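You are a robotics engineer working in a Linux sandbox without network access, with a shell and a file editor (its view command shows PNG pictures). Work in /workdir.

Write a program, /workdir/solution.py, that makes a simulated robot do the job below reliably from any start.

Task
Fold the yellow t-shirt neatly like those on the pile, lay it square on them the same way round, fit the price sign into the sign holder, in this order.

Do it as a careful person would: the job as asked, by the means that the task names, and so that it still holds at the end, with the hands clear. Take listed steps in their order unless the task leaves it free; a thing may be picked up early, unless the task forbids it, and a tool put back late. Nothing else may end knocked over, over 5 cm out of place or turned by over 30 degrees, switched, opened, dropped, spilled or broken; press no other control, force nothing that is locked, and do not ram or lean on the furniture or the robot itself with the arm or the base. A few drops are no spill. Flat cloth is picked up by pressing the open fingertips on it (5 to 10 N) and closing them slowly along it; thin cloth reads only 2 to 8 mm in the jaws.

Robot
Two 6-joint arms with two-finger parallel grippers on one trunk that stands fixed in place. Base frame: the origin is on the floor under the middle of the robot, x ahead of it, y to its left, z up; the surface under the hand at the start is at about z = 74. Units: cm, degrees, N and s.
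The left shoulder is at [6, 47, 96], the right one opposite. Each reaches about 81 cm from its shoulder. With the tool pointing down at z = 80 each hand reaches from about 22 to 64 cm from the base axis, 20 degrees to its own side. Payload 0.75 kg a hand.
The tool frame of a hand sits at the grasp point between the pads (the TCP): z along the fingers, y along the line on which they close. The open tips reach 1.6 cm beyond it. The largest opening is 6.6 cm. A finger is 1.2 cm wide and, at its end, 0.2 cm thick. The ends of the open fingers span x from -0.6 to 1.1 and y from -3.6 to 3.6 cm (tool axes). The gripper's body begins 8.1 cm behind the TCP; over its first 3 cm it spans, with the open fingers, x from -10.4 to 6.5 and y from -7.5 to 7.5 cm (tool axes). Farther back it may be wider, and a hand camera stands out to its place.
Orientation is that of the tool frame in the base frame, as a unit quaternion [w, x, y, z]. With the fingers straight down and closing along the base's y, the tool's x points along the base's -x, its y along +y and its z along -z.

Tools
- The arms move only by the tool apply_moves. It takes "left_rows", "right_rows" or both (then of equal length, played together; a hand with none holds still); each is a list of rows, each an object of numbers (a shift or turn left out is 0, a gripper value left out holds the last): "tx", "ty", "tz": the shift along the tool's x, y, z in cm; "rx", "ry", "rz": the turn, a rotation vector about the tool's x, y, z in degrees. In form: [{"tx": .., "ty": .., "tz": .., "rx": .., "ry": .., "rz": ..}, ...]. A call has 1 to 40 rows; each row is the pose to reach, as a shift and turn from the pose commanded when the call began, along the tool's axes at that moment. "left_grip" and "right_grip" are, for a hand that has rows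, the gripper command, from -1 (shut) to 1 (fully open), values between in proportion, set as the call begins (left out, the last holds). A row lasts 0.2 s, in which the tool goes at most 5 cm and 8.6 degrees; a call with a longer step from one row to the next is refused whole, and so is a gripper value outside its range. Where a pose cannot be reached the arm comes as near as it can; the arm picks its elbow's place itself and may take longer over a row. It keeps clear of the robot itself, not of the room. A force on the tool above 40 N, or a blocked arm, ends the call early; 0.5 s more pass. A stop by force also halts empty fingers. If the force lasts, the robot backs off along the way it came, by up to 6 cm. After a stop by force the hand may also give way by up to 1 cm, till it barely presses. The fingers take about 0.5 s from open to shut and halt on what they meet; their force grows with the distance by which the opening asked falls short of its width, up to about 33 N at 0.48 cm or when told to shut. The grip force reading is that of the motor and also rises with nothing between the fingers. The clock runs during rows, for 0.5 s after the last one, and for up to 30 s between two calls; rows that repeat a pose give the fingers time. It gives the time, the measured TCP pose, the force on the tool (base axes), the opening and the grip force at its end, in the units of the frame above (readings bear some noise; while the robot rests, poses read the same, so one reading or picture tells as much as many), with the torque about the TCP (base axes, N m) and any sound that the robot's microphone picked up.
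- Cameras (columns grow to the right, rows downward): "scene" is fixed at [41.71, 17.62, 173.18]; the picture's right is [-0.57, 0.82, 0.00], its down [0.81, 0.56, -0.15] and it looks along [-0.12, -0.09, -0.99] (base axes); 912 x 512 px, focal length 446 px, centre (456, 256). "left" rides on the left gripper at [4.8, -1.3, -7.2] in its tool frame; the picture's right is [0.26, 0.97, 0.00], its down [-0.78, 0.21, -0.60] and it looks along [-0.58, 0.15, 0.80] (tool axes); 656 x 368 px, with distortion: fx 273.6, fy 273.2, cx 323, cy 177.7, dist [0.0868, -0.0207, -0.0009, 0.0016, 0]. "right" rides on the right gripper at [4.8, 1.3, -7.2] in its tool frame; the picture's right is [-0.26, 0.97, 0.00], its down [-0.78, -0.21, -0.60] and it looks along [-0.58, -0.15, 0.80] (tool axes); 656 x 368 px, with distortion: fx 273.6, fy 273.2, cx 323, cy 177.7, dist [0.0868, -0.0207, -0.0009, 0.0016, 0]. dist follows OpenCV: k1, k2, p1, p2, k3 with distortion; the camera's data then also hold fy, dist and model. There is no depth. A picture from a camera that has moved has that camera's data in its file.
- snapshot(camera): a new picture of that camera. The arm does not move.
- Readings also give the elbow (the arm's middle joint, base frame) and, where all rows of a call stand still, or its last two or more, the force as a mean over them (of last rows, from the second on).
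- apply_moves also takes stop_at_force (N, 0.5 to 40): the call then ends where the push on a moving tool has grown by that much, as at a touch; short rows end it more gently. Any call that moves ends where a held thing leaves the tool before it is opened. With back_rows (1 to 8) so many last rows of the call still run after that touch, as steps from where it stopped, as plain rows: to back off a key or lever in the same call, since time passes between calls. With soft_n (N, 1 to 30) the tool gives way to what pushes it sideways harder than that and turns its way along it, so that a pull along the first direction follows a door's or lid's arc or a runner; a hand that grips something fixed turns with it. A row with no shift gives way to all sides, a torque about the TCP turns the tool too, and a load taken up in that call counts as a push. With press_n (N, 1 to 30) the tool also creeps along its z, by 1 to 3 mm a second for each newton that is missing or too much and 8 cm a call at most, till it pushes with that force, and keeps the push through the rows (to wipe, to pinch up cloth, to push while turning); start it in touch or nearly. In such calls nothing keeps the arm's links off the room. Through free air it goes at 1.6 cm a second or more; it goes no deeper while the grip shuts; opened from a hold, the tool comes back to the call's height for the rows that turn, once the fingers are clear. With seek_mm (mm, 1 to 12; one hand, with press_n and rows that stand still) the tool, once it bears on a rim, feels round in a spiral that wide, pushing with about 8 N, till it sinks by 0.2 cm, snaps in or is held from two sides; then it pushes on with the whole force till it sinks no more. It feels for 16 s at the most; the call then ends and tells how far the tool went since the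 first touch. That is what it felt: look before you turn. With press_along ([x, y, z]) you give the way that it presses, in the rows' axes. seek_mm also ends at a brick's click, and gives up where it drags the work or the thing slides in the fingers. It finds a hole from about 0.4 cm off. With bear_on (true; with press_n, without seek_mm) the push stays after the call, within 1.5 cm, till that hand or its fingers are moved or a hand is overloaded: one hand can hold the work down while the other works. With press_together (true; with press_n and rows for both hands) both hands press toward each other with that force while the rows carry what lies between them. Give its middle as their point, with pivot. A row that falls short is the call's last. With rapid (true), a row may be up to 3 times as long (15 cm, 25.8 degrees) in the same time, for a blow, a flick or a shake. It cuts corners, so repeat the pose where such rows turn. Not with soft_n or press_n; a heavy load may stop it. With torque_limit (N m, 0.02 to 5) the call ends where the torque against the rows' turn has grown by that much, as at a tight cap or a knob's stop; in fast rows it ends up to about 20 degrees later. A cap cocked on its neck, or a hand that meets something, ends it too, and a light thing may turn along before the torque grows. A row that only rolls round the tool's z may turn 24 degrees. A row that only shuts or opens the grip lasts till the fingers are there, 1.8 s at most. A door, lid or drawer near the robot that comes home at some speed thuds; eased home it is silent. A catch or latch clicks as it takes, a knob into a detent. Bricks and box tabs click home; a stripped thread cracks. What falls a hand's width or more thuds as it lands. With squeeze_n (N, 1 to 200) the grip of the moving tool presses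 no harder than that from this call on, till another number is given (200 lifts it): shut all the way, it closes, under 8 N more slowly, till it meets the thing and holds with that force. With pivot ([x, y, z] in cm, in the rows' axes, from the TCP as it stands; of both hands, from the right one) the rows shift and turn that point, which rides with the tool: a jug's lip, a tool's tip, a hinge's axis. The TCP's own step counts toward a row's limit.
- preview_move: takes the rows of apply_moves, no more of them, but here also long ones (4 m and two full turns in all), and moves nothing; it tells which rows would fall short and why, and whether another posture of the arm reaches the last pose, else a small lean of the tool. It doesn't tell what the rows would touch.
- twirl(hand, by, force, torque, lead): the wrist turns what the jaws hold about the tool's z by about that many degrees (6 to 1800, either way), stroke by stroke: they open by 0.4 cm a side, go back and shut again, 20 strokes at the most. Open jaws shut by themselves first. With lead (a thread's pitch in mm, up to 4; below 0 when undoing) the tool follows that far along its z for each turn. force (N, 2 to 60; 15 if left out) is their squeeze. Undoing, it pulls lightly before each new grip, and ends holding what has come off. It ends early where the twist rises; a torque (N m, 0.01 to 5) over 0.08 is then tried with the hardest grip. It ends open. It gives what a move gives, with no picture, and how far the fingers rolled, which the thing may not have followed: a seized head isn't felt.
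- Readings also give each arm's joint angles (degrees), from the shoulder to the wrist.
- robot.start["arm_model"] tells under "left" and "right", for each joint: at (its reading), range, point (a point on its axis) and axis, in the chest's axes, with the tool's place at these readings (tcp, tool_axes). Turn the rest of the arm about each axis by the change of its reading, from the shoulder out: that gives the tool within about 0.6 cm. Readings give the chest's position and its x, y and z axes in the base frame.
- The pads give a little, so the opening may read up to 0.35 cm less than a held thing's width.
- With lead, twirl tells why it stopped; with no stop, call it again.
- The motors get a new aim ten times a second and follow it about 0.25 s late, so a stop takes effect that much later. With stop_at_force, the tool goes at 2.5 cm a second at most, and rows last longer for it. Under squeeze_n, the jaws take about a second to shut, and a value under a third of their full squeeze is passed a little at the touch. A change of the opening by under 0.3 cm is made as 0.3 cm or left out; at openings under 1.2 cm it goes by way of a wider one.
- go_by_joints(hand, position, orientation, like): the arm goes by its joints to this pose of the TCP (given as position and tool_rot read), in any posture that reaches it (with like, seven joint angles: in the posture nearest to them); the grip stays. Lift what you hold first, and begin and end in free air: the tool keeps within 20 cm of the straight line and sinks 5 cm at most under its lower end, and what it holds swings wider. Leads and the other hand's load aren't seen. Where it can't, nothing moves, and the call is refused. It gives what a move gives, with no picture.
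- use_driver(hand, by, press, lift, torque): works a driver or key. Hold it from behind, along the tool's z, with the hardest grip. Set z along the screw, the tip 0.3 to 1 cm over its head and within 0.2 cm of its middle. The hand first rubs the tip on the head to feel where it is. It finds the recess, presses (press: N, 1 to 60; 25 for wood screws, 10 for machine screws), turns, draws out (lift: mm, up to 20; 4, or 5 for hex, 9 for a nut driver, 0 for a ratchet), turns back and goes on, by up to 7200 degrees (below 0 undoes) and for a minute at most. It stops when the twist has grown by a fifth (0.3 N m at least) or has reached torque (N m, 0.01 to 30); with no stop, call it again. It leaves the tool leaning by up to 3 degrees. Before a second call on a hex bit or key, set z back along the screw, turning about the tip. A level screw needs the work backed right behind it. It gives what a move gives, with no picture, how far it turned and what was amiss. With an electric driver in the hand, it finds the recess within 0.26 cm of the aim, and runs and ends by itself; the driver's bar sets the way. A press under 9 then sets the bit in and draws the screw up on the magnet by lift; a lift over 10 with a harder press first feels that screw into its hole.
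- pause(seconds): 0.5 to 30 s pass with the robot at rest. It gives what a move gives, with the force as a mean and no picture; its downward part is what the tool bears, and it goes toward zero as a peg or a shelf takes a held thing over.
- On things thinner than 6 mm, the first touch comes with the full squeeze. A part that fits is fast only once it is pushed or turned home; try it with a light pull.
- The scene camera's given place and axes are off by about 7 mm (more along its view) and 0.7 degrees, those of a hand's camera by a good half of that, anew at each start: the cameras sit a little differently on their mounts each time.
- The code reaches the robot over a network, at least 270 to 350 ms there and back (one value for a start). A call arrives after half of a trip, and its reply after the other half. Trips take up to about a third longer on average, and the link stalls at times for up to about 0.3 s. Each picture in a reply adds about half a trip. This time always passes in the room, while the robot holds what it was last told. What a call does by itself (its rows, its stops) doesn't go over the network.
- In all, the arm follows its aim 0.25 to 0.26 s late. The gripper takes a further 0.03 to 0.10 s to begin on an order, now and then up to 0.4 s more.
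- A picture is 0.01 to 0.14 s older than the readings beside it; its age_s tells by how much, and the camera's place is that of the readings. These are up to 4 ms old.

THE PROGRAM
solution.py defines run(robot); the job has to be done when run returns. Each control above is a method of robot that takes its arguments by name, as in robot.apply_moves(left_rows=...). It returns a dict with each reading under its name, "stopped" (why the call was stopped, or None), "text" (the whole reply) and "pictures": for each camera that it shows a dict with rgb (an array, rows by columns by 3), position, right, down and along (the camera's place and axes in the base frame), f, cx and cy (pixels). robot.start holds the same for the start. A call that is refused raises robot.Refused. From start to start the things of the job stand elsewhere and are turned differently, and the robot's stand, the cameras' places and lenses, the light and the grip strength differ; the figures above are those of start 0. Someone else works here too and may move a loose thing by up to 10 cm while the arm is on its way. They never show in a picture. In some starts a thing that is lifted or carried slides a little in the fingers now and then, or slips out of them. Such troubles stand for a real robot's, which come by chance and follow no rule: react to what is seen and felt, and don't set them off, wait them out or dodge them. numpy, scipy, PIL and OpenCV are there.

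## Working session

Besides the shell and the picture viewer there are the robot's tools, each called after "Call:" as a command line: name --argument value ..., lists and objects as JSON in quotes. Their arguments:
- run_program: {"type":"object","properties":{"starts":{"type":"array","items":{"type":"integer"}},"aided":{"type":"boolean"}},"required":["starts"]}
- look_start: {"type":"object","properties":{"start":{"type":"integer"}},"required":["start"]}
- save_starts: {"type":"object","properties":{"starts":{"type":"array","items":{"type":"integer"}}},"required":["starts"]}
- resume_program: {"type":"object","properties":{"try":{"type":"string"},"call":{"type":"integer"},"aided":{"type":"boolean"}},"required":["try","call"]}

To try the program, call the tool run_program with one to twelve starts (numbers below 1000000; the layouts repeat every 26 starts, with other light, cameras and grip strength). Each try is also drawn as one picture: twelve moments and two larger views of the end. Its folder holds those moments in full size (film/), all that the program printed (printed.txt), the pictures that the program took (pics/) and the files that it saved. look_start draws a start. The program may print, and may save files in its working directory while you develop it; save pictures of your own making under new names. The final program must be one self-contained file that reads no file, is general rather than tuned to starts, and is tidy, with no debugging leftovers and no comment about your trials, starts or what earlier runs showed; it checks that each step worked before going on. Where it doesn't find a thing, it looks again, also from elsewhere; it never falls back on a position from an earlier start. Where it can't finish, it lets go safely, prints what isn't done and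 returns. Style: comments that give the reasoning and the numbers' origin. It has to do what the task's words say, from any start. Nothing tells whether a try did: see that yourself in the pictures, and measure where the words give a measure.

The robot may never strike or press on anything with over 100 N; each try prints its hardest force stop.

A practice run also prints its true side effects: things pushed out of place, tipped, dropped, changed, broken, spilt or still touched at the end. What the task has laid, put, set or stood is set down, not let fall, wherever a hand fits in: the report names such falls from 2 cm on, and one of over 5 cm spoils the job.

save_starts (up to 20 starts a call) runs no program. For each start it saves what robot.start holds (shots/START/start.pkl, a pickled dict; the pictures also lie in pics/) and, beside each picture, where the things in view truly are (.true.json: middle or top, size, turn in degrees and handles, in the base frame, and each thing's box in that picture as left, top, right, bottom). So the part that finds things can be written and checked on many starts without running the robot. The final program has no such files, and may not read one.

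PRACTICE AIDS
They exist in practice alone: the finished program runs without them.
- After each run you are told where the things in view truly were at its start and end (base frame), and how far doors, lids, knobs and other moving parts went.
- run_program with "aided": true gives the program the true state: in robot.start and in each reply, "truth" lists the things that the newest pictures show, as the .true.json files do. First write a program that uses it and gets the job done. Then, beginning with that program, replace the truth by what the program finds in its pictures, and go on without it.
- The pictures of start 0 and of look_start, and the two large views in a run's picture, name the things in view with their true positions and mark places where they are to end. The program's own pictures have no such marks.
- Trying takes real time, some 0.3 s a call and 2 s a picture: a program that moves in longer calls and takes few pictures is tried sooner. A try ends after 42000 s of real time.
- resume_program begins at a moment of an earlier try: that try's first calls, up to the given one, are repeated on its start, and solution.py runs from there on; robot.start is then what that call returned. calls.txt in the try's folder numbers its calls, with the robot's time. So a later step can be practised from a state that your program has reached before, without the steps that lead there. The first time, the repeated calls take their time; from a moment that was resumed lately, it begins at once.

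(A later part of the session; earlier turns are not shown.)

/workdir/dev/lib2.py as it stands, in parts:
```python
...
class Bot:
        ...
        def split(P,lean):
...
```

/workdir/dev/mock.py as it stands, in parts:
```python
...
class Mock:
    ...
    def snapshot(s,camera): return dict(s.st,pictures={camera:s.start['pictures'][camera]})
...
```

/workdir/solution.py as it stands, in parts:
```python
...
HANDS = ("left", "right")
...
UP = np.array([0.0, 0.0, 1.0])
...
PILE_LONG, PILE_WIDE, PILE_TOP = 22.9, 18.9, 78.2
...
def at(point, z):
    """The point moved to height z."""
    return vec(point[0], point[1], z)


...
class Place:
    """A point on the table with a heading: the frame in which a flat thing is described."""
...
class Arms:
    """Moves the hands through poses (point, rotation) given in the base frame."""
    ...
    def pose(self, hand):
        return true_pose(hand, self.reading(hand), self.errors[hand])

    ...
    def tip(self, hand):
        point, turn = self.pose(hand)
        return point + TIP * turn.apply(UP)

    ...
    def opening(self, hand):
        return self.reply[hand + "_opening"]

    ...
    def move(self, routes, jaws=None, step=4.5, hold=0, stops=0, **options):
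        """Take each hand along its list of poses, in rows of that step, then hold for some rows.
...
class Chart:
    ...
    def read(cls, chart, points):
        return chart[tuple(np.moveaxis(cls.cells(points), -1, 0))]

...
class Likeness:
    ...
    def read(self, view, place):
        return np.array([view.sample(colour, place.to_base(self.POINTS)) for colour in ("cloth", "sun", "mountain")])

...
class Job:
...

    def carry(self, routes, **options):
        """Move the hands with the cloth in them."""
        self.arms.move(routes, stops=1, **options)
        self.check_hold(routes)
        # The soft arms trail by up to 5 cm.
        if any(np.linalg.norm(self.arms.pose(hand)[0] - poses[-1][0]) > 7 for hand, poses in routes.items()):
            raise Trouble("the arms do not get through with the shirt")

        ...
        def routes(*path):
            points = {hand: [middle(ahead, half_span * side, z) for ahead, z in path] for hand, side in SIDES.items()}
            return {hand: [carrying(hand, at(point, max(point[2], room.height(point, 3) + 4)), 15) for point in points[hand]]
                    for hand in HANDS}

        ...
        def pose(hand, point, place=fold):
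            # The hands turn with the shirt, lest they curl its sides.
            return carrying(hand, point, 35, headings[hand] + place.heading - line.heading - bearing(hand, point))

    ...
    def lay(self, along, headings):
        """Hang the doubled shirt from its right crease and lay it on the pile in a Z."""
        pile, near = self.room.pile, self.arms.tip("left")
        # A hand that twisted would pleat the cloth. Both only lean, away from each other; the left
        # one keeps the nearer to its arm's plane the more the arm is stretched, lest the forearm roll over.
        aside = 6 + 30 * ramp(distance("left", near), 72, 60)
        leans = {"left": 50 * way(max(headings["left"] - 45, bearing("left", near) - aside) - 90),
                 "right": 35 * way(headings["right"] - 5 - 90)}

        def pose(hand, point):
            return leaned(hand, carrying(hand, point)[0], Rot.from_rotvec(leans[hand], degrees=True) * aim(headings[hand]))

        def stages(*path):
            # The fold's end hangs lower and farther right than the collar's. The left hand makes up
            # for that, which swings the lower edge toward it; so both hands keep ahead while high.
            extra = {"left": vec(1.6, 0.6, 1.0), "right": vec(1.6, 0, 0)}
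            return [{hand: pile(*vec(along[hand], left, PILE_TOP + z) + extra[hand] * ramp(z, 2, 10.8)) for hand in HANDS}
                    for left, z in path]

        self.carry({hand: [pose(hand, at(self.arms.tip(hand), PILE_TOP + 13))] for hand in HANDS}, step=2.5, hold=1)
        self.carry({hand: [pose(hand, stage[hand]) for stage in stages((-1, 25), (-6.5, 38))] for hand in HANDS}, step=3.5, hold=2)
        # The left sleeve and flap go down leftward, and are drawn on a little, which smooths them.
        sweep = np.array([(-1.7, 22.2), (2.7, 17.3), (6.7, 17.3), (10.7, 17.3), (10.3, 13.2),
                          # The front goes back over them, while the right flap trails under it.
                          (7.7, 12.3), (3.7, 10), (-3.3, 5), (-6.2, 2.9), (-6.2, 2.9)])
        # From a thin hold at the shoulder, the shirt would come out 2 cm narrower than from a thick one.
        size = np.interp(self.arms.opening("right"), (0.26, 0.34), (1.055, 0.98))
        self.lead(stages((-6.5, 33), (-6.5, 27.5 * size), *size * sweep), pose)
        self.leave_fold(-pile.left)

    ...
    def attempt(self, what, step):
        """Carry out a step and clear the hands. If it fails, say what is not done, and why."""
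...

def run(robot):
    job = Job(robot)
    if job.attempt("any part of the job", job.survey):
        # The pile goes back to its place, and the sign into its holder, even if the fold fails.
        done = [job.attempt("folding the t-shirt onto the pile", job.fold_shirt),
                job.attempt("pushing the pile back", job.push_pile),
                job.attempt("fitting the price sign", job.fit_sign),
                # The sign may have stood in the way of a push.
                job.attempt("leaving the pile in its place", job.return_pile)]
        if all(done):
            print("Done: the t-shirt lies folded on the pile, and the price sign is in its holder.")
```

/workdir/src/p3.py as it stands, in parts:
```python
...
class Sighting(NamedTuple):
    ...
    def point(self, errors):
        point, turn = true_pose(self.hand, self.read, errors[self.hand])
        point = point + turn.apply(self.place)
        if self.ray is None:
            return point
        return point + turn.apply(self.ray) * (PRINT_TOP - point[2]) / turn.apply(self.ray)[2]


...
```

```bash
cd /workdir; sed -n 1489,1525p solution.py; sed -n 1719,1740p solution.py; grep -n "def carrying" -A14 solution.py; grep -n "^def leaned" -A26 solution.py; grep -n "^def posture" -A22 solution.py; for s in 402 396; do echo == $s; awk '{print}' runs/063_start$s/calls.txt | grep -n snapshot | tail -9 | tr '\n' ' '; done; cat runs/063_start400/pics/166_scene.json | head -c 600
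```

```text
    def pinch(self, grips):
        """Press the open fingertips on the cloth and shut them along it, hand after hand.
        Gives the headings that the hands came to have."""
        arms, headings = self.arms, {}
        for count in range(4):
            poses = {}
            for hand, grip in grips.items():
                spot = at(grip.spot, self.room.height(grip.spot) + 0.3)
                headings[hand], tilt = level(hand, spot, grip.heading, grip.tilt)
                poses[hand] = swung(touching(spot, headings[hand], tilt), spot, way(headings[hand]), grip.roll)
            arms.touch_down(poses, {hand: grip.jaws for hand, grip in grips.items()})
            for hand in grips:
                arms.press(hand, 6)
                arms.set_jaws({hand: 1.3}, **arms.pressing(hand, 6))
                self.shut_on_cloth(hand)
            self.taken_at.update(poses)
            # After a miss the fingers try again close by, opened wider. In the end a thin hold has to do.
            grips = {hand: grip._replace(spot=grip.spot + grip.shift, jaws=min(grip.jaws + 0.7, 6.6))
                     for hand, grip in grips.items() if arms.opening(hand) < (grip.thick if count < 2 else HELD)}
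            if not grips:
                return headings
            # Fingers that opened while still pressed down would wedge on the table.
            arms.lift(list(grips), 0.8)
            arms.set_jaws({hand: grip.jaws for hand, grip in grips.items()})
        raise Trouble("the fingers get no hold of the cloth")

    def shut_on_cloth(self, hand):
        """Jaws that meet cloth slowly halt at a few newtons; eased and shut anew, they grip fully."""
        arms = self.arms
        point, turn = arms.aimed[hand]
        arms.play({hand: [(point - 0.3 * UP, turn)]}, {hand: 0})
        for ease in (0.1, 0.1, 0.3):
            if arms.reply[hand + "_grip_force"] > 14:
                break
            arms.set_jaws({hand: arms.opening(hand) + ease})
            arms.set_jaws({hand: 0})

    def has_hem(self, fold):
        """Raise the right hand in an arc about the left one. If it holds the hem as well as the
        shoulder, that draws the hem's left corner in, and bare table shows where it lay."""
        arms = self.arms
        point, turn = arms.aimed["right"]

        def swing(*path):
            self.carry({"right": [leaned("right", point + UP * z - fold.ahead * back, turn) for z, back in path]}, step=2.5)

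        corner = fold.to_base(combinations(np.arange(14, 25, 0.25), np.arange(9, 20, 0.25), [TABLE]))
        corner = corner[self.scene().sample("cloth", corner) > 0.5]
        swing((5, 0.5), (10, 2), (13, 3.8))
        bared = np.sum(self.scene().sample("table", corner) > 0.5) / 16
        swing((10, 2))
        # The corner may be out of view or under the sleeve, but the thickness tells too: the shoulder
        # alone reads 0.2 to 0.33 cm, with the hem mostly over 0.27. A needless new pinch skews the fold.
        shows = np.all(fold.to_own(corner)[:, :2] > (19, 11), 1).sum() / 16 > 1
        if bared > 1.2 or arms.opening("right") > (0.36 if shows else 0.265):
            return True
        self.carry({"right": [(point + UP * z - fold.ahead * back, turn) for z, back in ((7, 1.5), (3, 0.7), (0.6, 0.7))]}, step=2)
        return False

219:def carrying(hand, point, tilt=0.0, twist=0.0):
220-    """A pose for carrying cloth, aimed higher by the sag of the arm: 2 cm when it is stretched."""
221-    out = distance(hand, point)
222-    point = point + UP * 2 * ramp(out, 50, 78)
223-    point = point - way(bearing(hand, point)) * max(out - reach(point[2]) + 1, 0)
224-    return radial(hand, point, tilt, np.clip(twist, -160, 160))
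225-
226-
227-def touching(point, heading, tilt):
228-    """The pose in which both fingertips rest on a surface at that point."""
229-    turn = aim(heading, tilt)
230-    return point - TIP * turn.apply(UP) + UP * 0.5 * np.sin(np.radians(tilt)), turn
231-
232-
233-def level(hand, point, heading, least=0.0):
202:def leaned(hand, point, turn, spare=1.2, wish=0.0):
203-    """The pose, with the tool tipped away from the shoulder enough to reach the point, and on
204-    to the lean wished for, as long as the wrist stays bent: a straight one may roll the forearm over."""
205-    axis = way(bearing(hand, point) - 90)
206-    for lean in np.arange(0, 125, 1.5):
207-        option = Rot.from_rotvec(axis * lean, degrees=True) * turn
208-        room, bend = posture(hand, point, option)
209-        if bend < 15 or (bend < 114 and room >= spare and lean >= wish):     # the wrist's stop is at 126
210-            break
211-    return point, option
212-
213-
214-def radial(hand, point, tilt=0.0, twist=0.0):
215-    """The easiest pose at a point: the tool in the arm's own plane, twisted about its length."""
216-    return leaned(hand, point, aim(bearing(hand, point) + twist), wish=tilt)
217-
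218-
219-def carrying(hand, point, tilt=0.0, twist=0.0):
220-    """A pose for carrying cloth, aimed higher by the sag of the arm: 2 cm when it is stretched."""
221-    out = distance(hand, point)
222-    point = point + UP * 2 * ramp(out, 50, 78)
223-    point = point - way(bearing(hand, point)) * max(out - reach(point[2]) + 1, 0)
224-    return radial(hand, point, tilt, np.clip(twist, -160, 160))
225-
226-
227-def touching(point, heading, tilt):
228-    """The pose in which both fingertips rest on a surface at that point."""
167:def posture(hand, point, turn):
168-    """The reach to spare (cm) and the bend of the wrist (degrees, below 0 if bent upward)."""
169-    spare, direction = forearm(hand, point, turn)
170-    along = turn.apply(UP)
171-    bend = np.degrees(np.arccos(np.clip(direction @ along, -1, 1)))
172-    return spare, np.copysign(bend, np.cross(direction, along) @ way(bearing(hand, point) + 90))
173-
174-
175-def swung(pose, pivot, axis, angle):
176-    turn = Rot.from_rotvec(axis * angle, degrees=True)
177-    return pivot + turn.apply(pose[0] - pivot), turn * pose[1]
178-
179-
180-def true_pose(hand, read, errors):
181-    """Where a tool is that is read at a pose, given by how many degrees its arm's joints are read
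182-    wrongly: the waist, shoulder, elbow, forearm and wrist."""
183-    along, lengthwise = read[1].apply(UP), forearm(hand, *read)[1]
184-    wrist = read[0] - HAND * along
185-    across, bend = way(bearing(hand, wrist) - 90), np.cross(along, lengthwise)
186-    # A straight wrist doesn't tell how its axis lies; the arm then keeps it about level.
187-    joints = [(SHOULDER[hand], UP), (SHOULDER[hand], across), (wrist - FOREARM * lengthwise, across),
188-              (wrist, lengthwise), (wrist, unit(bend * (bend @ across) + 0.02 * across))]
189-    for (pivot, axis), error in zip(joints[::-1], errors[::-1]):
== 402
177:177 319.3 s snapshot 200:200 352.8 s snapshot 201:201 353.4 s snapshot 203:203 359.1 s snapshot 211:211 373.2 s snapshot 212:212 374.7 s snapshot 216:216 384.2 s snapshot 220:220 388.8 s snapshot 251:251 431.3 s snapshot == 396
143:143 266.9 s snapshot 166:166 301.5 s snapshot 167:167 302.1 s snapshot 169:169 306.3 s snapshot 177:177 320.2 s snapshot 178:178 321.7 s snapshot 184:184 333.3 s snapshot 189:189 339.2 s snapshot 221:221 384.8 s snapshot {"position": [57.64, -15.51, 169.32], "right": [0.9109, 0.4126, 0.0], "down": [0.3827, -0.8451, -0.3732], "along": [-0.154, 0.34, -0.9277], "f": 703.4, "cx": 456.0, "cy": 256.0, "age_s": 0.093}
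```

```bash
cd /workdir && python3 -c "
from PIL import Image
d='runs/063_start400/'
fs=[d+'pics/150_scene.png',d+'pics/164_scene.png',d+'pics/166_scene.png',d+'film/09_298s.png']
o=Image.new('RGB',(1400,1000))
for i,f in enumerate(fs):
    im=Image.open(f).convert('RGB').resize((912,512)).crop((200,162,690,512)).resize((700,500))
    o.paste(im.point(lambda v:int(255*(v/255)**0.6)),(700*(i%2),500*(i//2)))
o.save('view/f400.jpg')"
```

```text
(no output)
```

View /workdir/view/f400.jpg

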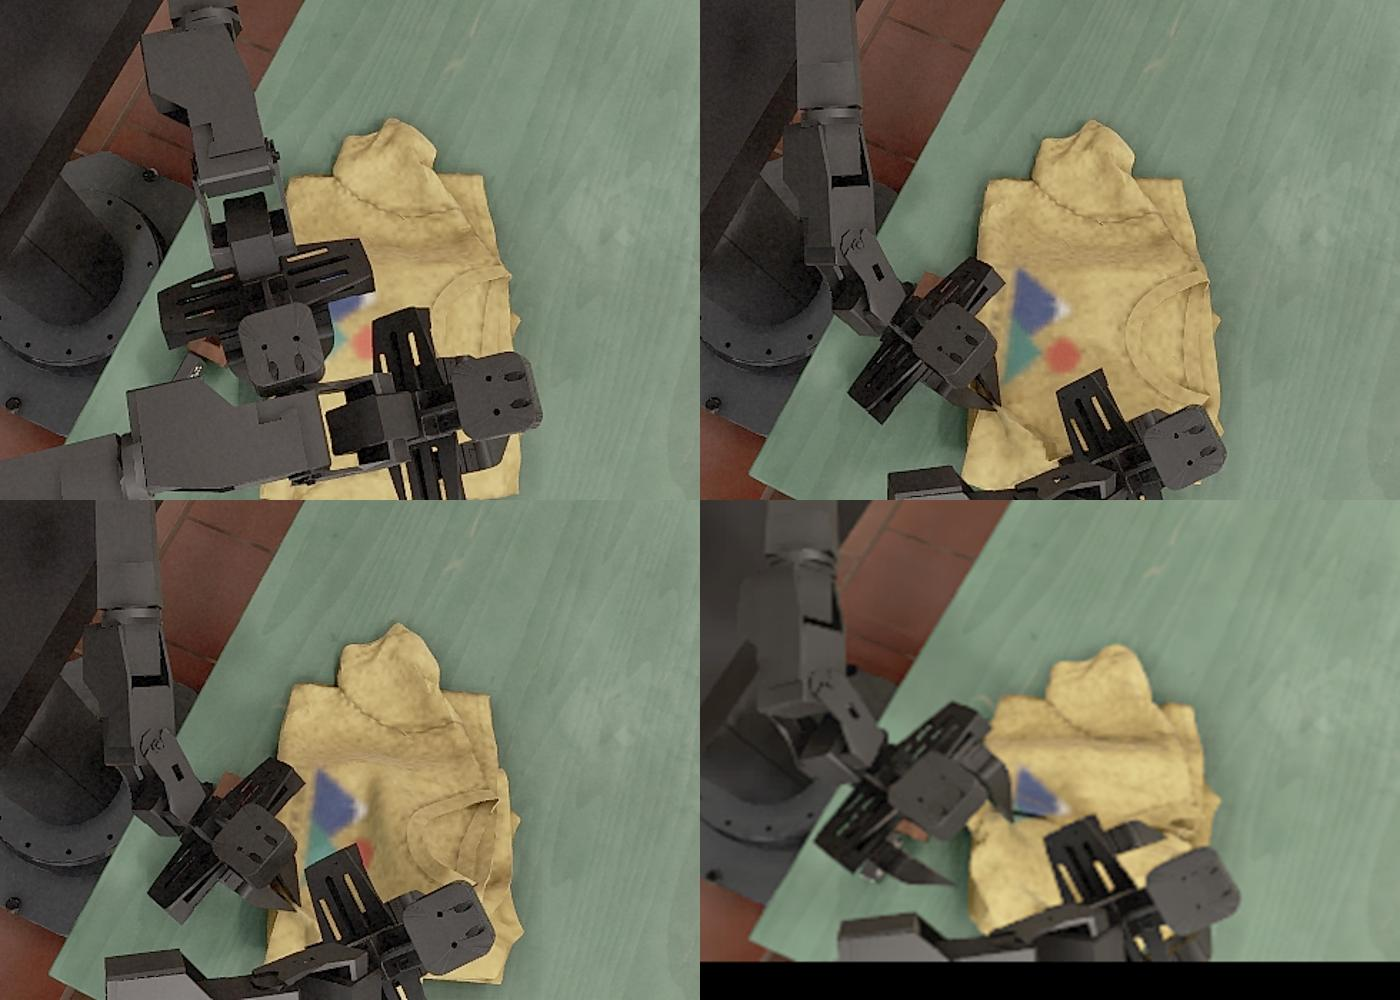

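```bash
cd /workdir && python3 - <<'E'
s=open('keep/solution_063.py').read()
s=s.replace('''def run(robot):
    job = Job(robot)
''','''def run(robot):
    if robot.start["clock"] > 100:
        print(robot.start["stopped"], robot.start["text"])
        robot.snapshot(camera="scene")
        return
    job = Job(robot)
''')
open('solution.py','w').write(s)
E
diff solution.py keep/solution_063.py
```

```text
2043,2046d2042
<     if robot.start["clock"] > 100:
<         print(robot.start["stopped"], robot.start["text"])
<         robot.snapshot(camera="scene")
<         return
```

Call:
resume_program --try "063_start400" --call 146

```text
start 400: the program ran to its end; ended at 287 s after 1 calls; force stops 0; side effects: fair tee is still touched; picture: runs/064_start400/film.png
truly, at the start (base frame, cm): yellow t-shirt middle [62.5, 32.0, 77.2], its own corners (two of the hem, then the upper outer ends) [[54.5, 29.6, 74.2], [61.2, 32.2, 74.2], [68.5, 22.3, 74.1], [55.9, 38.6, 74.1]], the middle of its top edge [70.5, 30.5, 74.5], 19% lying open; price sign middle [38.0, -10.9, 76.5], turned -93.0 degrees; sign holder top [38.5, -4.0, 74.6], turned -90.0 degrees; folded yellow t-shirt middle [55.5, -2.1, 77.1], turned -68.0 degrees; folded yellow t-shirt middle [55.2, -1.8, 75.0], turned -70.0 degrees; lacquer tin middle [46.0, -31.0, 77.1], turned 0.0 degrees; lacquer tin middle [47.0, -41.0, 77.1], turned 0.0 degrees
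truly, at the end (base frame, cm): yellow t-shirt middle [52.5, -0.7, 80.4], its own corners (two of the hem, then the upper outer ends) [[57.7, 14.8, 75.1], [65.0, -7.0, 86.1], [60.8, -11.6, 75.9], [50.1, 18.8, 74.1]], the middle of its top edge [62.4, -0.6, 84.0], 40% lying open; price sign middle [38.0, -10.9, 76.5], turned -93.0 degrees; sign holder top [38.5, -4.0, 74.6], turned -90.0 degrees; folded yellow t-shirt middle [55.5, -2.1, 77.1], turned -68.0 degrees; folded yellow t-shirt middle [55.2, -1.8, 75.0], turned -70.0 degrees; ink tin middle [80.0, -15.5, 77.1], turned -90.0 degrees; ink tin middle [95.0, -14.0, 77.1], turned -90.0 degrees; ink tin middle [96.0, -1.0, 77.1], turned -90.0 degrees; ink tin middle [96.5, 13.0, 77.1], turned -90.0 degrees
None clock: 286.1
left_position: [46.51, -9.36, 85.97]
left_tool_rot: [0.215, 0.149, 0.91, -0.322]
left_ft_force: [-6.4, -4.6, -7.3]
left_moment: [-0.06, -2.31, 0.81]
left_opening: 0.32
left_grip_force: 24.9
left_joint angles: [51.4, 51.6, 0.0, 57.9, 22.4, 27.7, 16.9]
left_elbow: [23.0, 25.69, 109.91]
right_position: [62.7, -6.24, 91.25]
right_tool_rot: [0.3, -0.376, 0.868, 0.12]
right_ft_force: [3.5, -6.4, 1.8]
right_moment: [-0.09, 1.98, -0.11]
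right_opening: 0.24
right_grip_force: 25.0
right_joint angles: [33.7, 54.4, 0.0, 38.5, 9.2, 50.4, -16.7]
right_elbow: [29.21, -31.51, 108.6]
left joints allow a turn about the tool's z of: [190.0, -150.0]
right joints allow a turn about the tool's z of: [190.0, -150.0]
chest position: [-0.0, -0.01, 96.0]
chest axes: [[1.0, 0.0, 0.0], [0.0, 1.0, 0.0], [0.0, 0.0, 1.0]]
```

```bash
cd /workdir && cp keep/solution_063.py solution.py && cmp solution.py runs/063_start400/solution.py && echo restored
```

```text
restored
```

```bash
cd /workdir && grep -n "^PILE_TOP\|^TIP\|^HELD\|^LAID" solution.py; python3 - <<'E'
s=open('keep/solution_063.py').read()
s=s.replace('''def run(robot):
    job = Job(robot)
''','''def run(robot):
    if robot.start["clock"] > 100:
        arms = Arms(robot)
        def show(tag):
            r = arms.reply
            print(tag, r["stopped"], [l for l in r["text"].split("\\n") if "reach" in l or "short" in l], *(r[h + k] for h in HANDS for k in ("_position", "_ft_force", "_opening", "_joint angles")))
        def shift(tag, **by):
            arms.move({h: [(arms.aimed[h][0] + np.array(v, float), arms.aimed[h][1])] for h, v in by.items()}, step=2.5, hold=1)
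            show(tag)
        shift("hold", left=(0, 0, 0), right=(0, 0, 0))
        up = arms.aimed["left"][1].inv().apply(UP)
        print(robot.preview_move(left_rows=[dict(zip(("tx", "ty", "tz"), (up * k).tolist())) for k in (2, 4, 6, 8)])["text"][:400])
        shift("both up", left=(-1, 3, 5), right=(-1, 3, 5))
        shift("both up", left=(-1, 4, 7), right=(-1, 4, 7))
        shift("right away", right=(2, -2, 0))
        return
    job = Job(robot)
''')
open('solution.py','w').write(s)
E
```

```text
19:TIP = 1.6                       # the fingertips' reach beyond the TCP
21:HELD = 0.08                     # cloth in the jaws reads 0.12 cm or more, empty jaws 0.05 at most
43:LAID = 8.7                      # from the pile's middle to these pinches, when the shirt is level with its ends
```

Call:
resume_program --try "063_start400" --call 146

```text
start 400: the program ran to its end; ended at 293 s after 5 calls; force stops 0; side effects: fair tee is still touched; picture: runs/065_start400/film.png
truly, at the start (base frame, cm): yellow t-shirt middle [62.5, 32.0, 77.2], its own corners (two of the hem, then the upper outer ends) [[54.5, 29.6, 74.2], [61.2, 32.2, 74.2], [68.5, 22.3, 74.1], [55.9, 38.6, 74.1]], the middle of its top edge [70.5, 30.5, 74.5], 19% lying open; price sign middle [38.0, -10.9, 76.5], turned -93.0 degrees; sign holder top [38.5, -4.0, 74.6], turned -90.0 degrees; folded yellow t-shirt middle [55.5, -2.1, 77.1], turned -68.0 degrees; folded yellow t-shirt middle [55.2, -1.8, 75.0], turned -70.0 degrees; lacquer tin middle [46.0, -31.0, 77.1], turned 0.0 degrees; lacquer tin middle [47.0, -41.0, 77.1], turned 0.0 degrees
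truly, at the end (base frame, cm): yellow t-shirt middle [51.7, 1.4, 87.7], its own corners (two of the hem, then the upper outer ends) [[57.1, 10.4, 75.8], [62.5, 0.1, 95.8], [56.9, -4.0, 85.6], [48.8, 14.6, 74.1]], the middle of its top edge [61.3, 4.7, 92.5], 23% lying open; sign holder top [38.5, -4.0, 74.6], turned -90.0 degrees; folded yellow t-shirt middle [55.5, -2.1, 77.1], turned -68.0 degrees; folded yellow t-shirt middle [55.2, -1.8, 75.0], turned -70.0 degrees; ink tin middle [96.0, -1.0, 77.1], turned -90.0 degrees; ink tin middle [95.0, -14.0, 77.1], turned -90.0 degrees
hold None [] [46.53, -9.34, 86.02] [-7.3, -3.2, -7.9] 0.32 [51.3, 51.6, 0.0, 57.9, 22.4, 27.8, 16.9] [62.72, -6.23, 91.29] [4.5, -5.3, 3.3] 0.24 [33.7, 54.5, 0.0, 38.4, 9.2, 50.4, -16.5]
every row is in reach
both up None [] [46.75, -5.74, 93.67] [-3.0, -3.2, -2.5] 0.32 [48.9, 38.9, 0.0, 67.8, 24.7, 28.5, 16.9] [61.55, -3.25, 96.63] [6.4, -3.7, 2.3] 0.24 [36.9, 61.6, 0.0, 14.4, 5.0, 65.7, -12.1]
both up None ['right hand out of reach, approached as far as the arm can: row 4 (row 4: the arm is stretched; short by 0.4 cm and 2.0 degrees)'] [46.52, -1.59, 100.12] [3.2, -3.6, -1.0] 0.32 [46.1, 28.3, 0.0, 74.0, 24.8, 32.7, 16.9] [58.81, 1.78, 101.69] [-2.9, -1.9, -0.3] 0.24 [41.8, 58.4, 0.0, 14.6, 4.0, 60.4, -10.9]
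right away None [] [46.52, -1.51, 100.07] [4.3, -3.4, -0.1] 0.32 [46.0, 28.2, 0.0, 74.1, 24.8, 32.8, 16.9] [60.37, -0.08, 101.38] [-3.3, -1.2, -0.3] 0.24 [39.3, 58.0, 0.0, 16.0, 6.2, 59.9, -13.8]
```

```bash
cd /workdir && cp keep/solution_063.py solution.py && echo restored; ls runs/064_start400/pics
```

```text
restored
180_scene.json
180_scene.png
```

View /workdir/runs/064_start400/film.png

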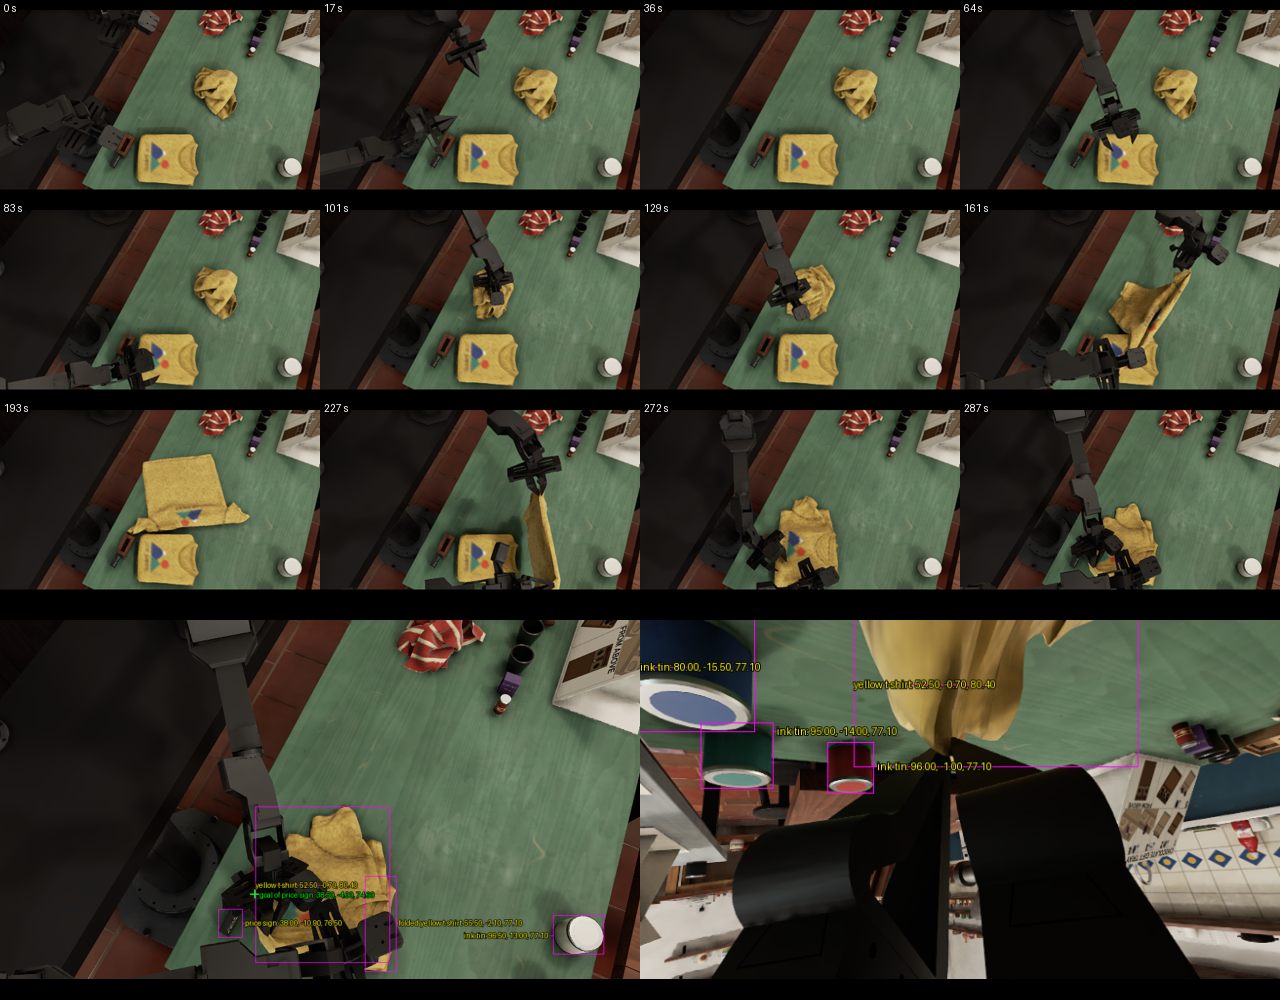

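```bash
cd /workdir && python3 - <<'E'
s=open('keep/solution_063.py').read()
def sub(a,b):
    global s
    assert s.count(a)==1,a
    s=s.replace(a,b)
sub('''    def carry(self, routes, **options):
        """Move the hands with the cloth in them."""
''','''    def carry(self, routes, slack=7, **options):
        """Move the hands with the cloth in them, to within slack cm: the soft arms trail by up to 5 cm."""
''')
sub('''        # The soft arms trail by up to 5 cm.
        if any(np.linalg.norm(self.arms.pose(hand)[0] - poses[-1][0]) > 7 for''','''        if any(np.linalg.norm(self.arms.pose(hand)[0] - poses[-1][0]) > slack for''')
sub('''        self.carry({hand: [pose(hand, at(self.arms.tip(hand), PILE_TOP + 13))] for hand in HANDS}, step=2.5, hold=1)
''','''        # The first lift need only get the crease off the pile; a hand that trails catches up in the second.
        self.carry({hand: [pose(hand, at(self.arms.tip(hand), PILE_TOP + 13))] for hand in HANDS}, slack=10, step=2.5, hold=1)
''')
open('keep/solution_066.py','w').write(s)
sub('''def run(robot):
    job = Job(robot)
''','''def run(robot):
    job = Job(robot)
    if robot.start["clock"] > 100:
        import types
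        arms = job.arms
        pile = Place(np.array([52.0, -1.5]), 22)
        job.room = types.SimpleNamespace(pile=pile)
        for h, d in (("left", (0, -1.5, 6.9)), ("right", (0, 0, 1.8))):
            arms.aimed[h] = (arms.aimed[h][0] + np.array(d), arms.aimed[h][1])
        carry = job.carry
        def logged(routes, **o):
            try:
                carry(routes, **o)
            finally:
                print(arms.reply["stopped"], *[(h, np.round(arms.pose(h)[0] - routes[h][-1][0], 1).tolist(), arms.reply[h + "_ft_force"], arms.opening(h)) for h in routes])
        job.carry = logged
        job.attempt("lay", lambda: job.lay({"left": -8.3, "right": 8.5}, {"left": 5, "right": 55}))
        robot.snapshot(camera="scene")
        return
''')
open('solution.py','w').write(s)
E
diff keep/solution_063.py keep/solution_066.py; python3 dev/lint.py keep/solution_066.py; grep -n "^class Place" -A12 solution.py; sed -n 1205,1216p solution.py
```

```text
1530,1531c1530,1531
<     def carry(self, routes, **options):
<         """Move the hands with the cloth in them."""
---
>     def carry(self, routes, slack=7, **options):
>         """Move the hands with the cloth in them, to within slack cm: the soft arms trail by up to 5 cm."""
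1534,1535c1534
<         # The soft arms trail by up to 5 cm.
<         if any(np.linalg.norm(self.arms.pose(hand)[0] - poses[-1][0]) > 7 for hand, poses in routes.items()):
---
>         if any(np.linalg.norm(self.arms.pose(hand)[0] - poses[-1][0]) > slack for hand, poses in routes.items()):
1794c1793,1794
<         self.carry({hand: [pose(hand, at(self.arms.tip(hand), PILE_TOP + 13))] for hand in HANDS}, step=2.5, hold=1)
---
>         # The first lift need only get the crease off the pile; a hand that trails catches up in the second.
>         self.carry({hand: [pose(hand, at(self.arms.tip(hand), PILE_TOP + 13))] for hand in HANDS}, slack=10, step=2.5, hold=1)
unused top set() unused methods set()
longest 143 lines 2052
95:class Place:
96-    """A point on the table with a heading: the frame in which a flat thing is described."""
97-
98-    def __init__(self, origin, heading):
99-        self.origin, self.heading = at(origin, 0), float(heading)
100-        self.ahead, self.left = way(heading), way(heading + 90)
101-
102-    def __call__(self, ahead, left=0.0, z=0.0):
103-        return self.origin + self.ahead * ahead + self.left * left + UP * z
104-
105-    def to_base(self, points):
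106-        return self.origin + points @ np.array([self.ahead, self.left, UP])
107-
class Job:
    def __init__(self, robot):
        self.robot, self.arms = robot, Arms(robot)
        self.sightings, self.camera_error = [], ()
        self.mounts = {hand: np.zeros(3) for hand in HANDS}      # the hand cameras' errors
        self.room = self.home = self.last_view = None
        self.heap_moved = False
        self.taken_at = {}          # for each hand that holds something, the pose it took it in

    # ------------------------------------------------------------ looking

    def picture(self, camera):
```

Call:
resume_program --try "063_start400" --call 146

```text
start 400: the program ran to its end; ended at 321 s after 22 calls; force stops 0; side effects: none; picture: runs/066_start400/film.png
truly, at the start (base frame, cm): yellow t-shirt middle [62.5, 32.0, 77.2], its own corners (two of the hem, then the upper outer ends) [[54.5, 29.6, 74.2], [61.2, 32.2, 74.2], [68.5, 22.3, 74.1], [55.9, 38.6, 74.1]], the middle of its top edge [70.5, 30.5, 74.5], 19% lying open; price sign middle [38.0, -10.9, 76.5], turned -93.0 degrees; sign holder top [38.5, -4.0, 74.6], turned -90.0 degrees; folded yellow t-shirt middle [55.5, -2.1, 77.1], turned -68.0 degrees; folded yellow t-shirt middle [55.2, -1.8, 75.0], turned -70.0 degrees; lacquer tin middle [46.0, -31.0, 77.1], turned 0.0 degrees; lacquer tin middle [47.0, -41.0, 77.1], turned 0.0 degrees
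truly, at the end (base frame, cm): yellow t-shirt middle [50.8, -2.4, 79.5], its own corners (two of the hem, then the upper outer ends) [[60.1, 2.2, 78.8], [62.4, -2.5, 78.3], [51.6, 1.5, 80.2], [51.2, -2.7, 78.2]], the middle of its top edge [60.5, 0.8, 79.2], 28% lying open; price sign middle [38.0, -10.9, 76.5], turned -93.0 degrees; sign holder top [38.5, -4.0, 74.6], turned -90.0 degrees; lacquer tin middle [45.5, -51.0, 77.1], turned 0.0 degrees; striped napkin middle [50.9, 66.3, 76.5], its own corners [[43.1, 67.8, 74.1], [47.1, 60.0, 74.2], [46.5, 57.2, 74.1], [61.1, 70.6, 75.0]], 19% lying open; lacquer tin middle [47.0, -41.0, 77.1], turned 0.0 degrees
None ('left', [2.3, 2.5, -3.6], [3.2, -4.0, -1.5], 0.32) ('right', [-1.5, 1.8, -2.2], [-6.2, -3.8, -0.3], 0.24)
None ('left', [1.8, 4.8, -2.3], [-3.1, 4.1, -3.2], 0.32) ('right', [-1.7, 3.0, -4.6], [0.1, -0.5, 0.4], 0.24)
None ('left', [1.6, 4.2, -1.1], [-4.8, 5.5, -0.6], 0.32) ('right', [-1.8, 2.3, -2.4], [-3.2, -2.6, -2.5], 0.24)
None ('left', [2.4, 4.4, -1.4], [-2.0, 4.8, -1.3], 0.32) ('right', [-1.8, 2.6, -2.1], [-5.0, -3.3, -1.0], 0.24)
None ('left', [2.7, 3.1, -3.6], [4.5, -3.9, -0.7], 0.32) ('right', [-2.0, 2.0, -2.4], [-8.0, -5.1, -1.2], 0.24)
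None ('left', [2.2, 2.8, -3.8], [4.7, -3.8, -0.6], 0.32) ('right', [-2.2, 1.8, -2.3], [-5.5, -2.8, 0.7], 0.24)
None ('left', [1.9, 2.6, -3.8], [4.2, -2.7, -1.3], 0.32) ('right', [-2.5, 1.8, -2.7], [-6.7, -4.6, 0.6], 0.24)
None ('left', [1.6, 2.5, -4.0], [4.4, -2.8, -1.5], 0.32) ('right', [-2.9, 1.8, -2.9], [-5.9, -3.8, 0.9], 0.24)
None ('left', [1.6, 2.2, -2.0], [2.1, 0.8, 0.6], 0.32) ('right', [-3.0, 2.0, -2.7], [-8.7, -7.2, 1.9], 0.24)
None ('left', [1.7, 2.7, -2.4], [0.3, 3.6, -0.3], 0.32) ('right', [-2.8, 1.9, -3.5], [-6.3, -3.9, 0.7], 0.24)
None ('left', [2.0, 2.6, -2.1], [0.2, 4.7, 0.8], 0.32) ('right', [-2.4, 2.0, -4.0], [-4.6, -3.0, 0.1], 0.24)
None ('left', [2.8, 2.4, -1.3], [-1.0, 5.5, 1.3], 0.32) ('right', [-1.6, 1.9, -2.2], [-6.9, -4.8, 0.4], 0.24)
None ('left', [3.1, 1.9, -1.2], [-0.6, 6.2, 3.2], 0.32) ('right', [-1.3, 1.8, -2.0], [-7.5, -4.4, 0.7], 0.24)
None ('left', [3.0, 1.6, -1.4], [2.1, -1.5, -1.1], 0.32) ('right', [-1.1, 1.5, -2.2], [-3.3, -1.2, 0.5], 0.24)
```

```bash
cd /workdir && cp keep/solution_063.py solution.py && echo restored; ls runs/066_start400/pics
```

```text
restored
203_scene.json
203_scene.png
```

View /workdir/runs/066_start400/pics/203_scene.png

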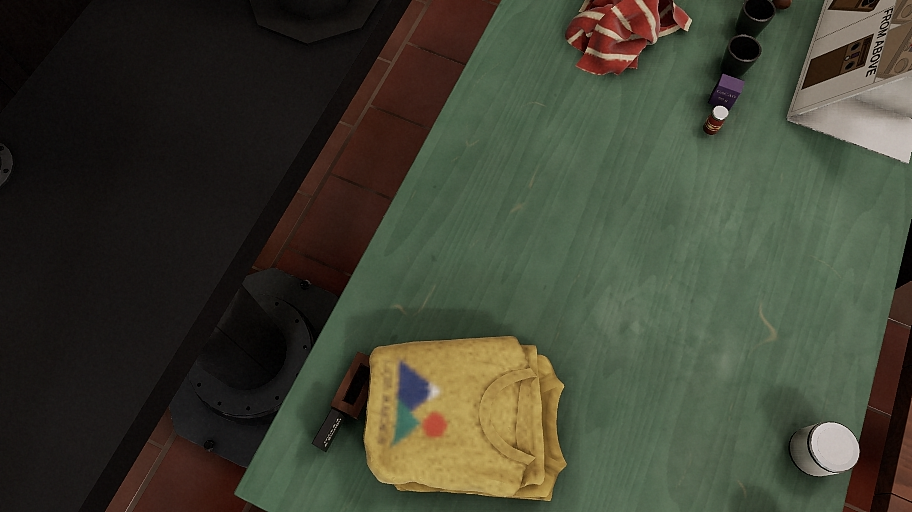

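```bash
cd /workdir && cp keep/solution_066.py solution.py && python3 dev/lint.py solution.py && (cd /tmp && python3 -c "
import importlib.util,ast
sp=importlib.util.spec_from_file_location('s','/workdir/solution.py'); m=importlib.util.module_from_spec(sp); sp.loader.exec_module(m); print('imports', m.run)
t=ast.parse(open('/workdir/solution.py').read())
print('positional args to carry:', {len(n.args) for n in ast.walk(t) if isinstance(n,ast.Call) and getattr(n.func,'attr','')=='carry'})
"); diff runs/063_start396/solution.py solution.py; grep -n "open(\|truth\|pickle\|imwrite\|\.save(\|np\.load\|print(\|^import\|^from\|clock" solution.py
```

```text
unused top set() unused methods set()
longest 143 lines 2052
imports <function run at 0x7f59924f1a80>
positional args to carry: {1}
1530,1531c1530,1531
<     def carry(self, routes, **options):
<         """Move the hands with the cloth in them."""
---
>     def carry(self, routes, slack=7, **options):
>         """Move the hands with the cloth in them, to within slack cm: the soft arms trail by up to 5 cm."""
1534,1535c1534
<         # The soft arms trail by up to 5 cm.
<         if any(np.linalg.norm(self.arms.pose(hand)[0] - poses[-1][0]) > 7 for hand, poses in routes.items()):
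---
>         if any(np.linalg.norm(self.arms.pose(hand)[0] - poses[-1][0]) > slack for hand, poses in routes.items()):
1794c1793,1794
<         self.carry({hand: [pose(hand, at(self.arms.tip(hand), PILE_TOP + 13))] for hand in HANDS}, step=2.5, hold=1)
---
>         # The first lift need only get the crease off the pile; a hand that trails catches up in the second.
>         self.carry({hand: [pose(hand, at(self.arms.tip(hand), PILE_TOP + 13))] for hand in HANDS}, slack=10, step=2.5, hold=1)
6:import copy
7:from typing import NamedTuple
9:import cv2
10:import numpy as np
11:from scipy import ndimage
12:from scipy.optimize import least_squares, minimize
13:from scipy.spatial.transform import Rotation as Rot
521:    corners run counter-clockwise in the thing's own frame. A side that faces the camera ends in
2035:            print(f"Not done: {what}; {trouble}.")
2052:            print("Done: the t-shirt lies folded on the pile, and the price sign is in its holder.")
```

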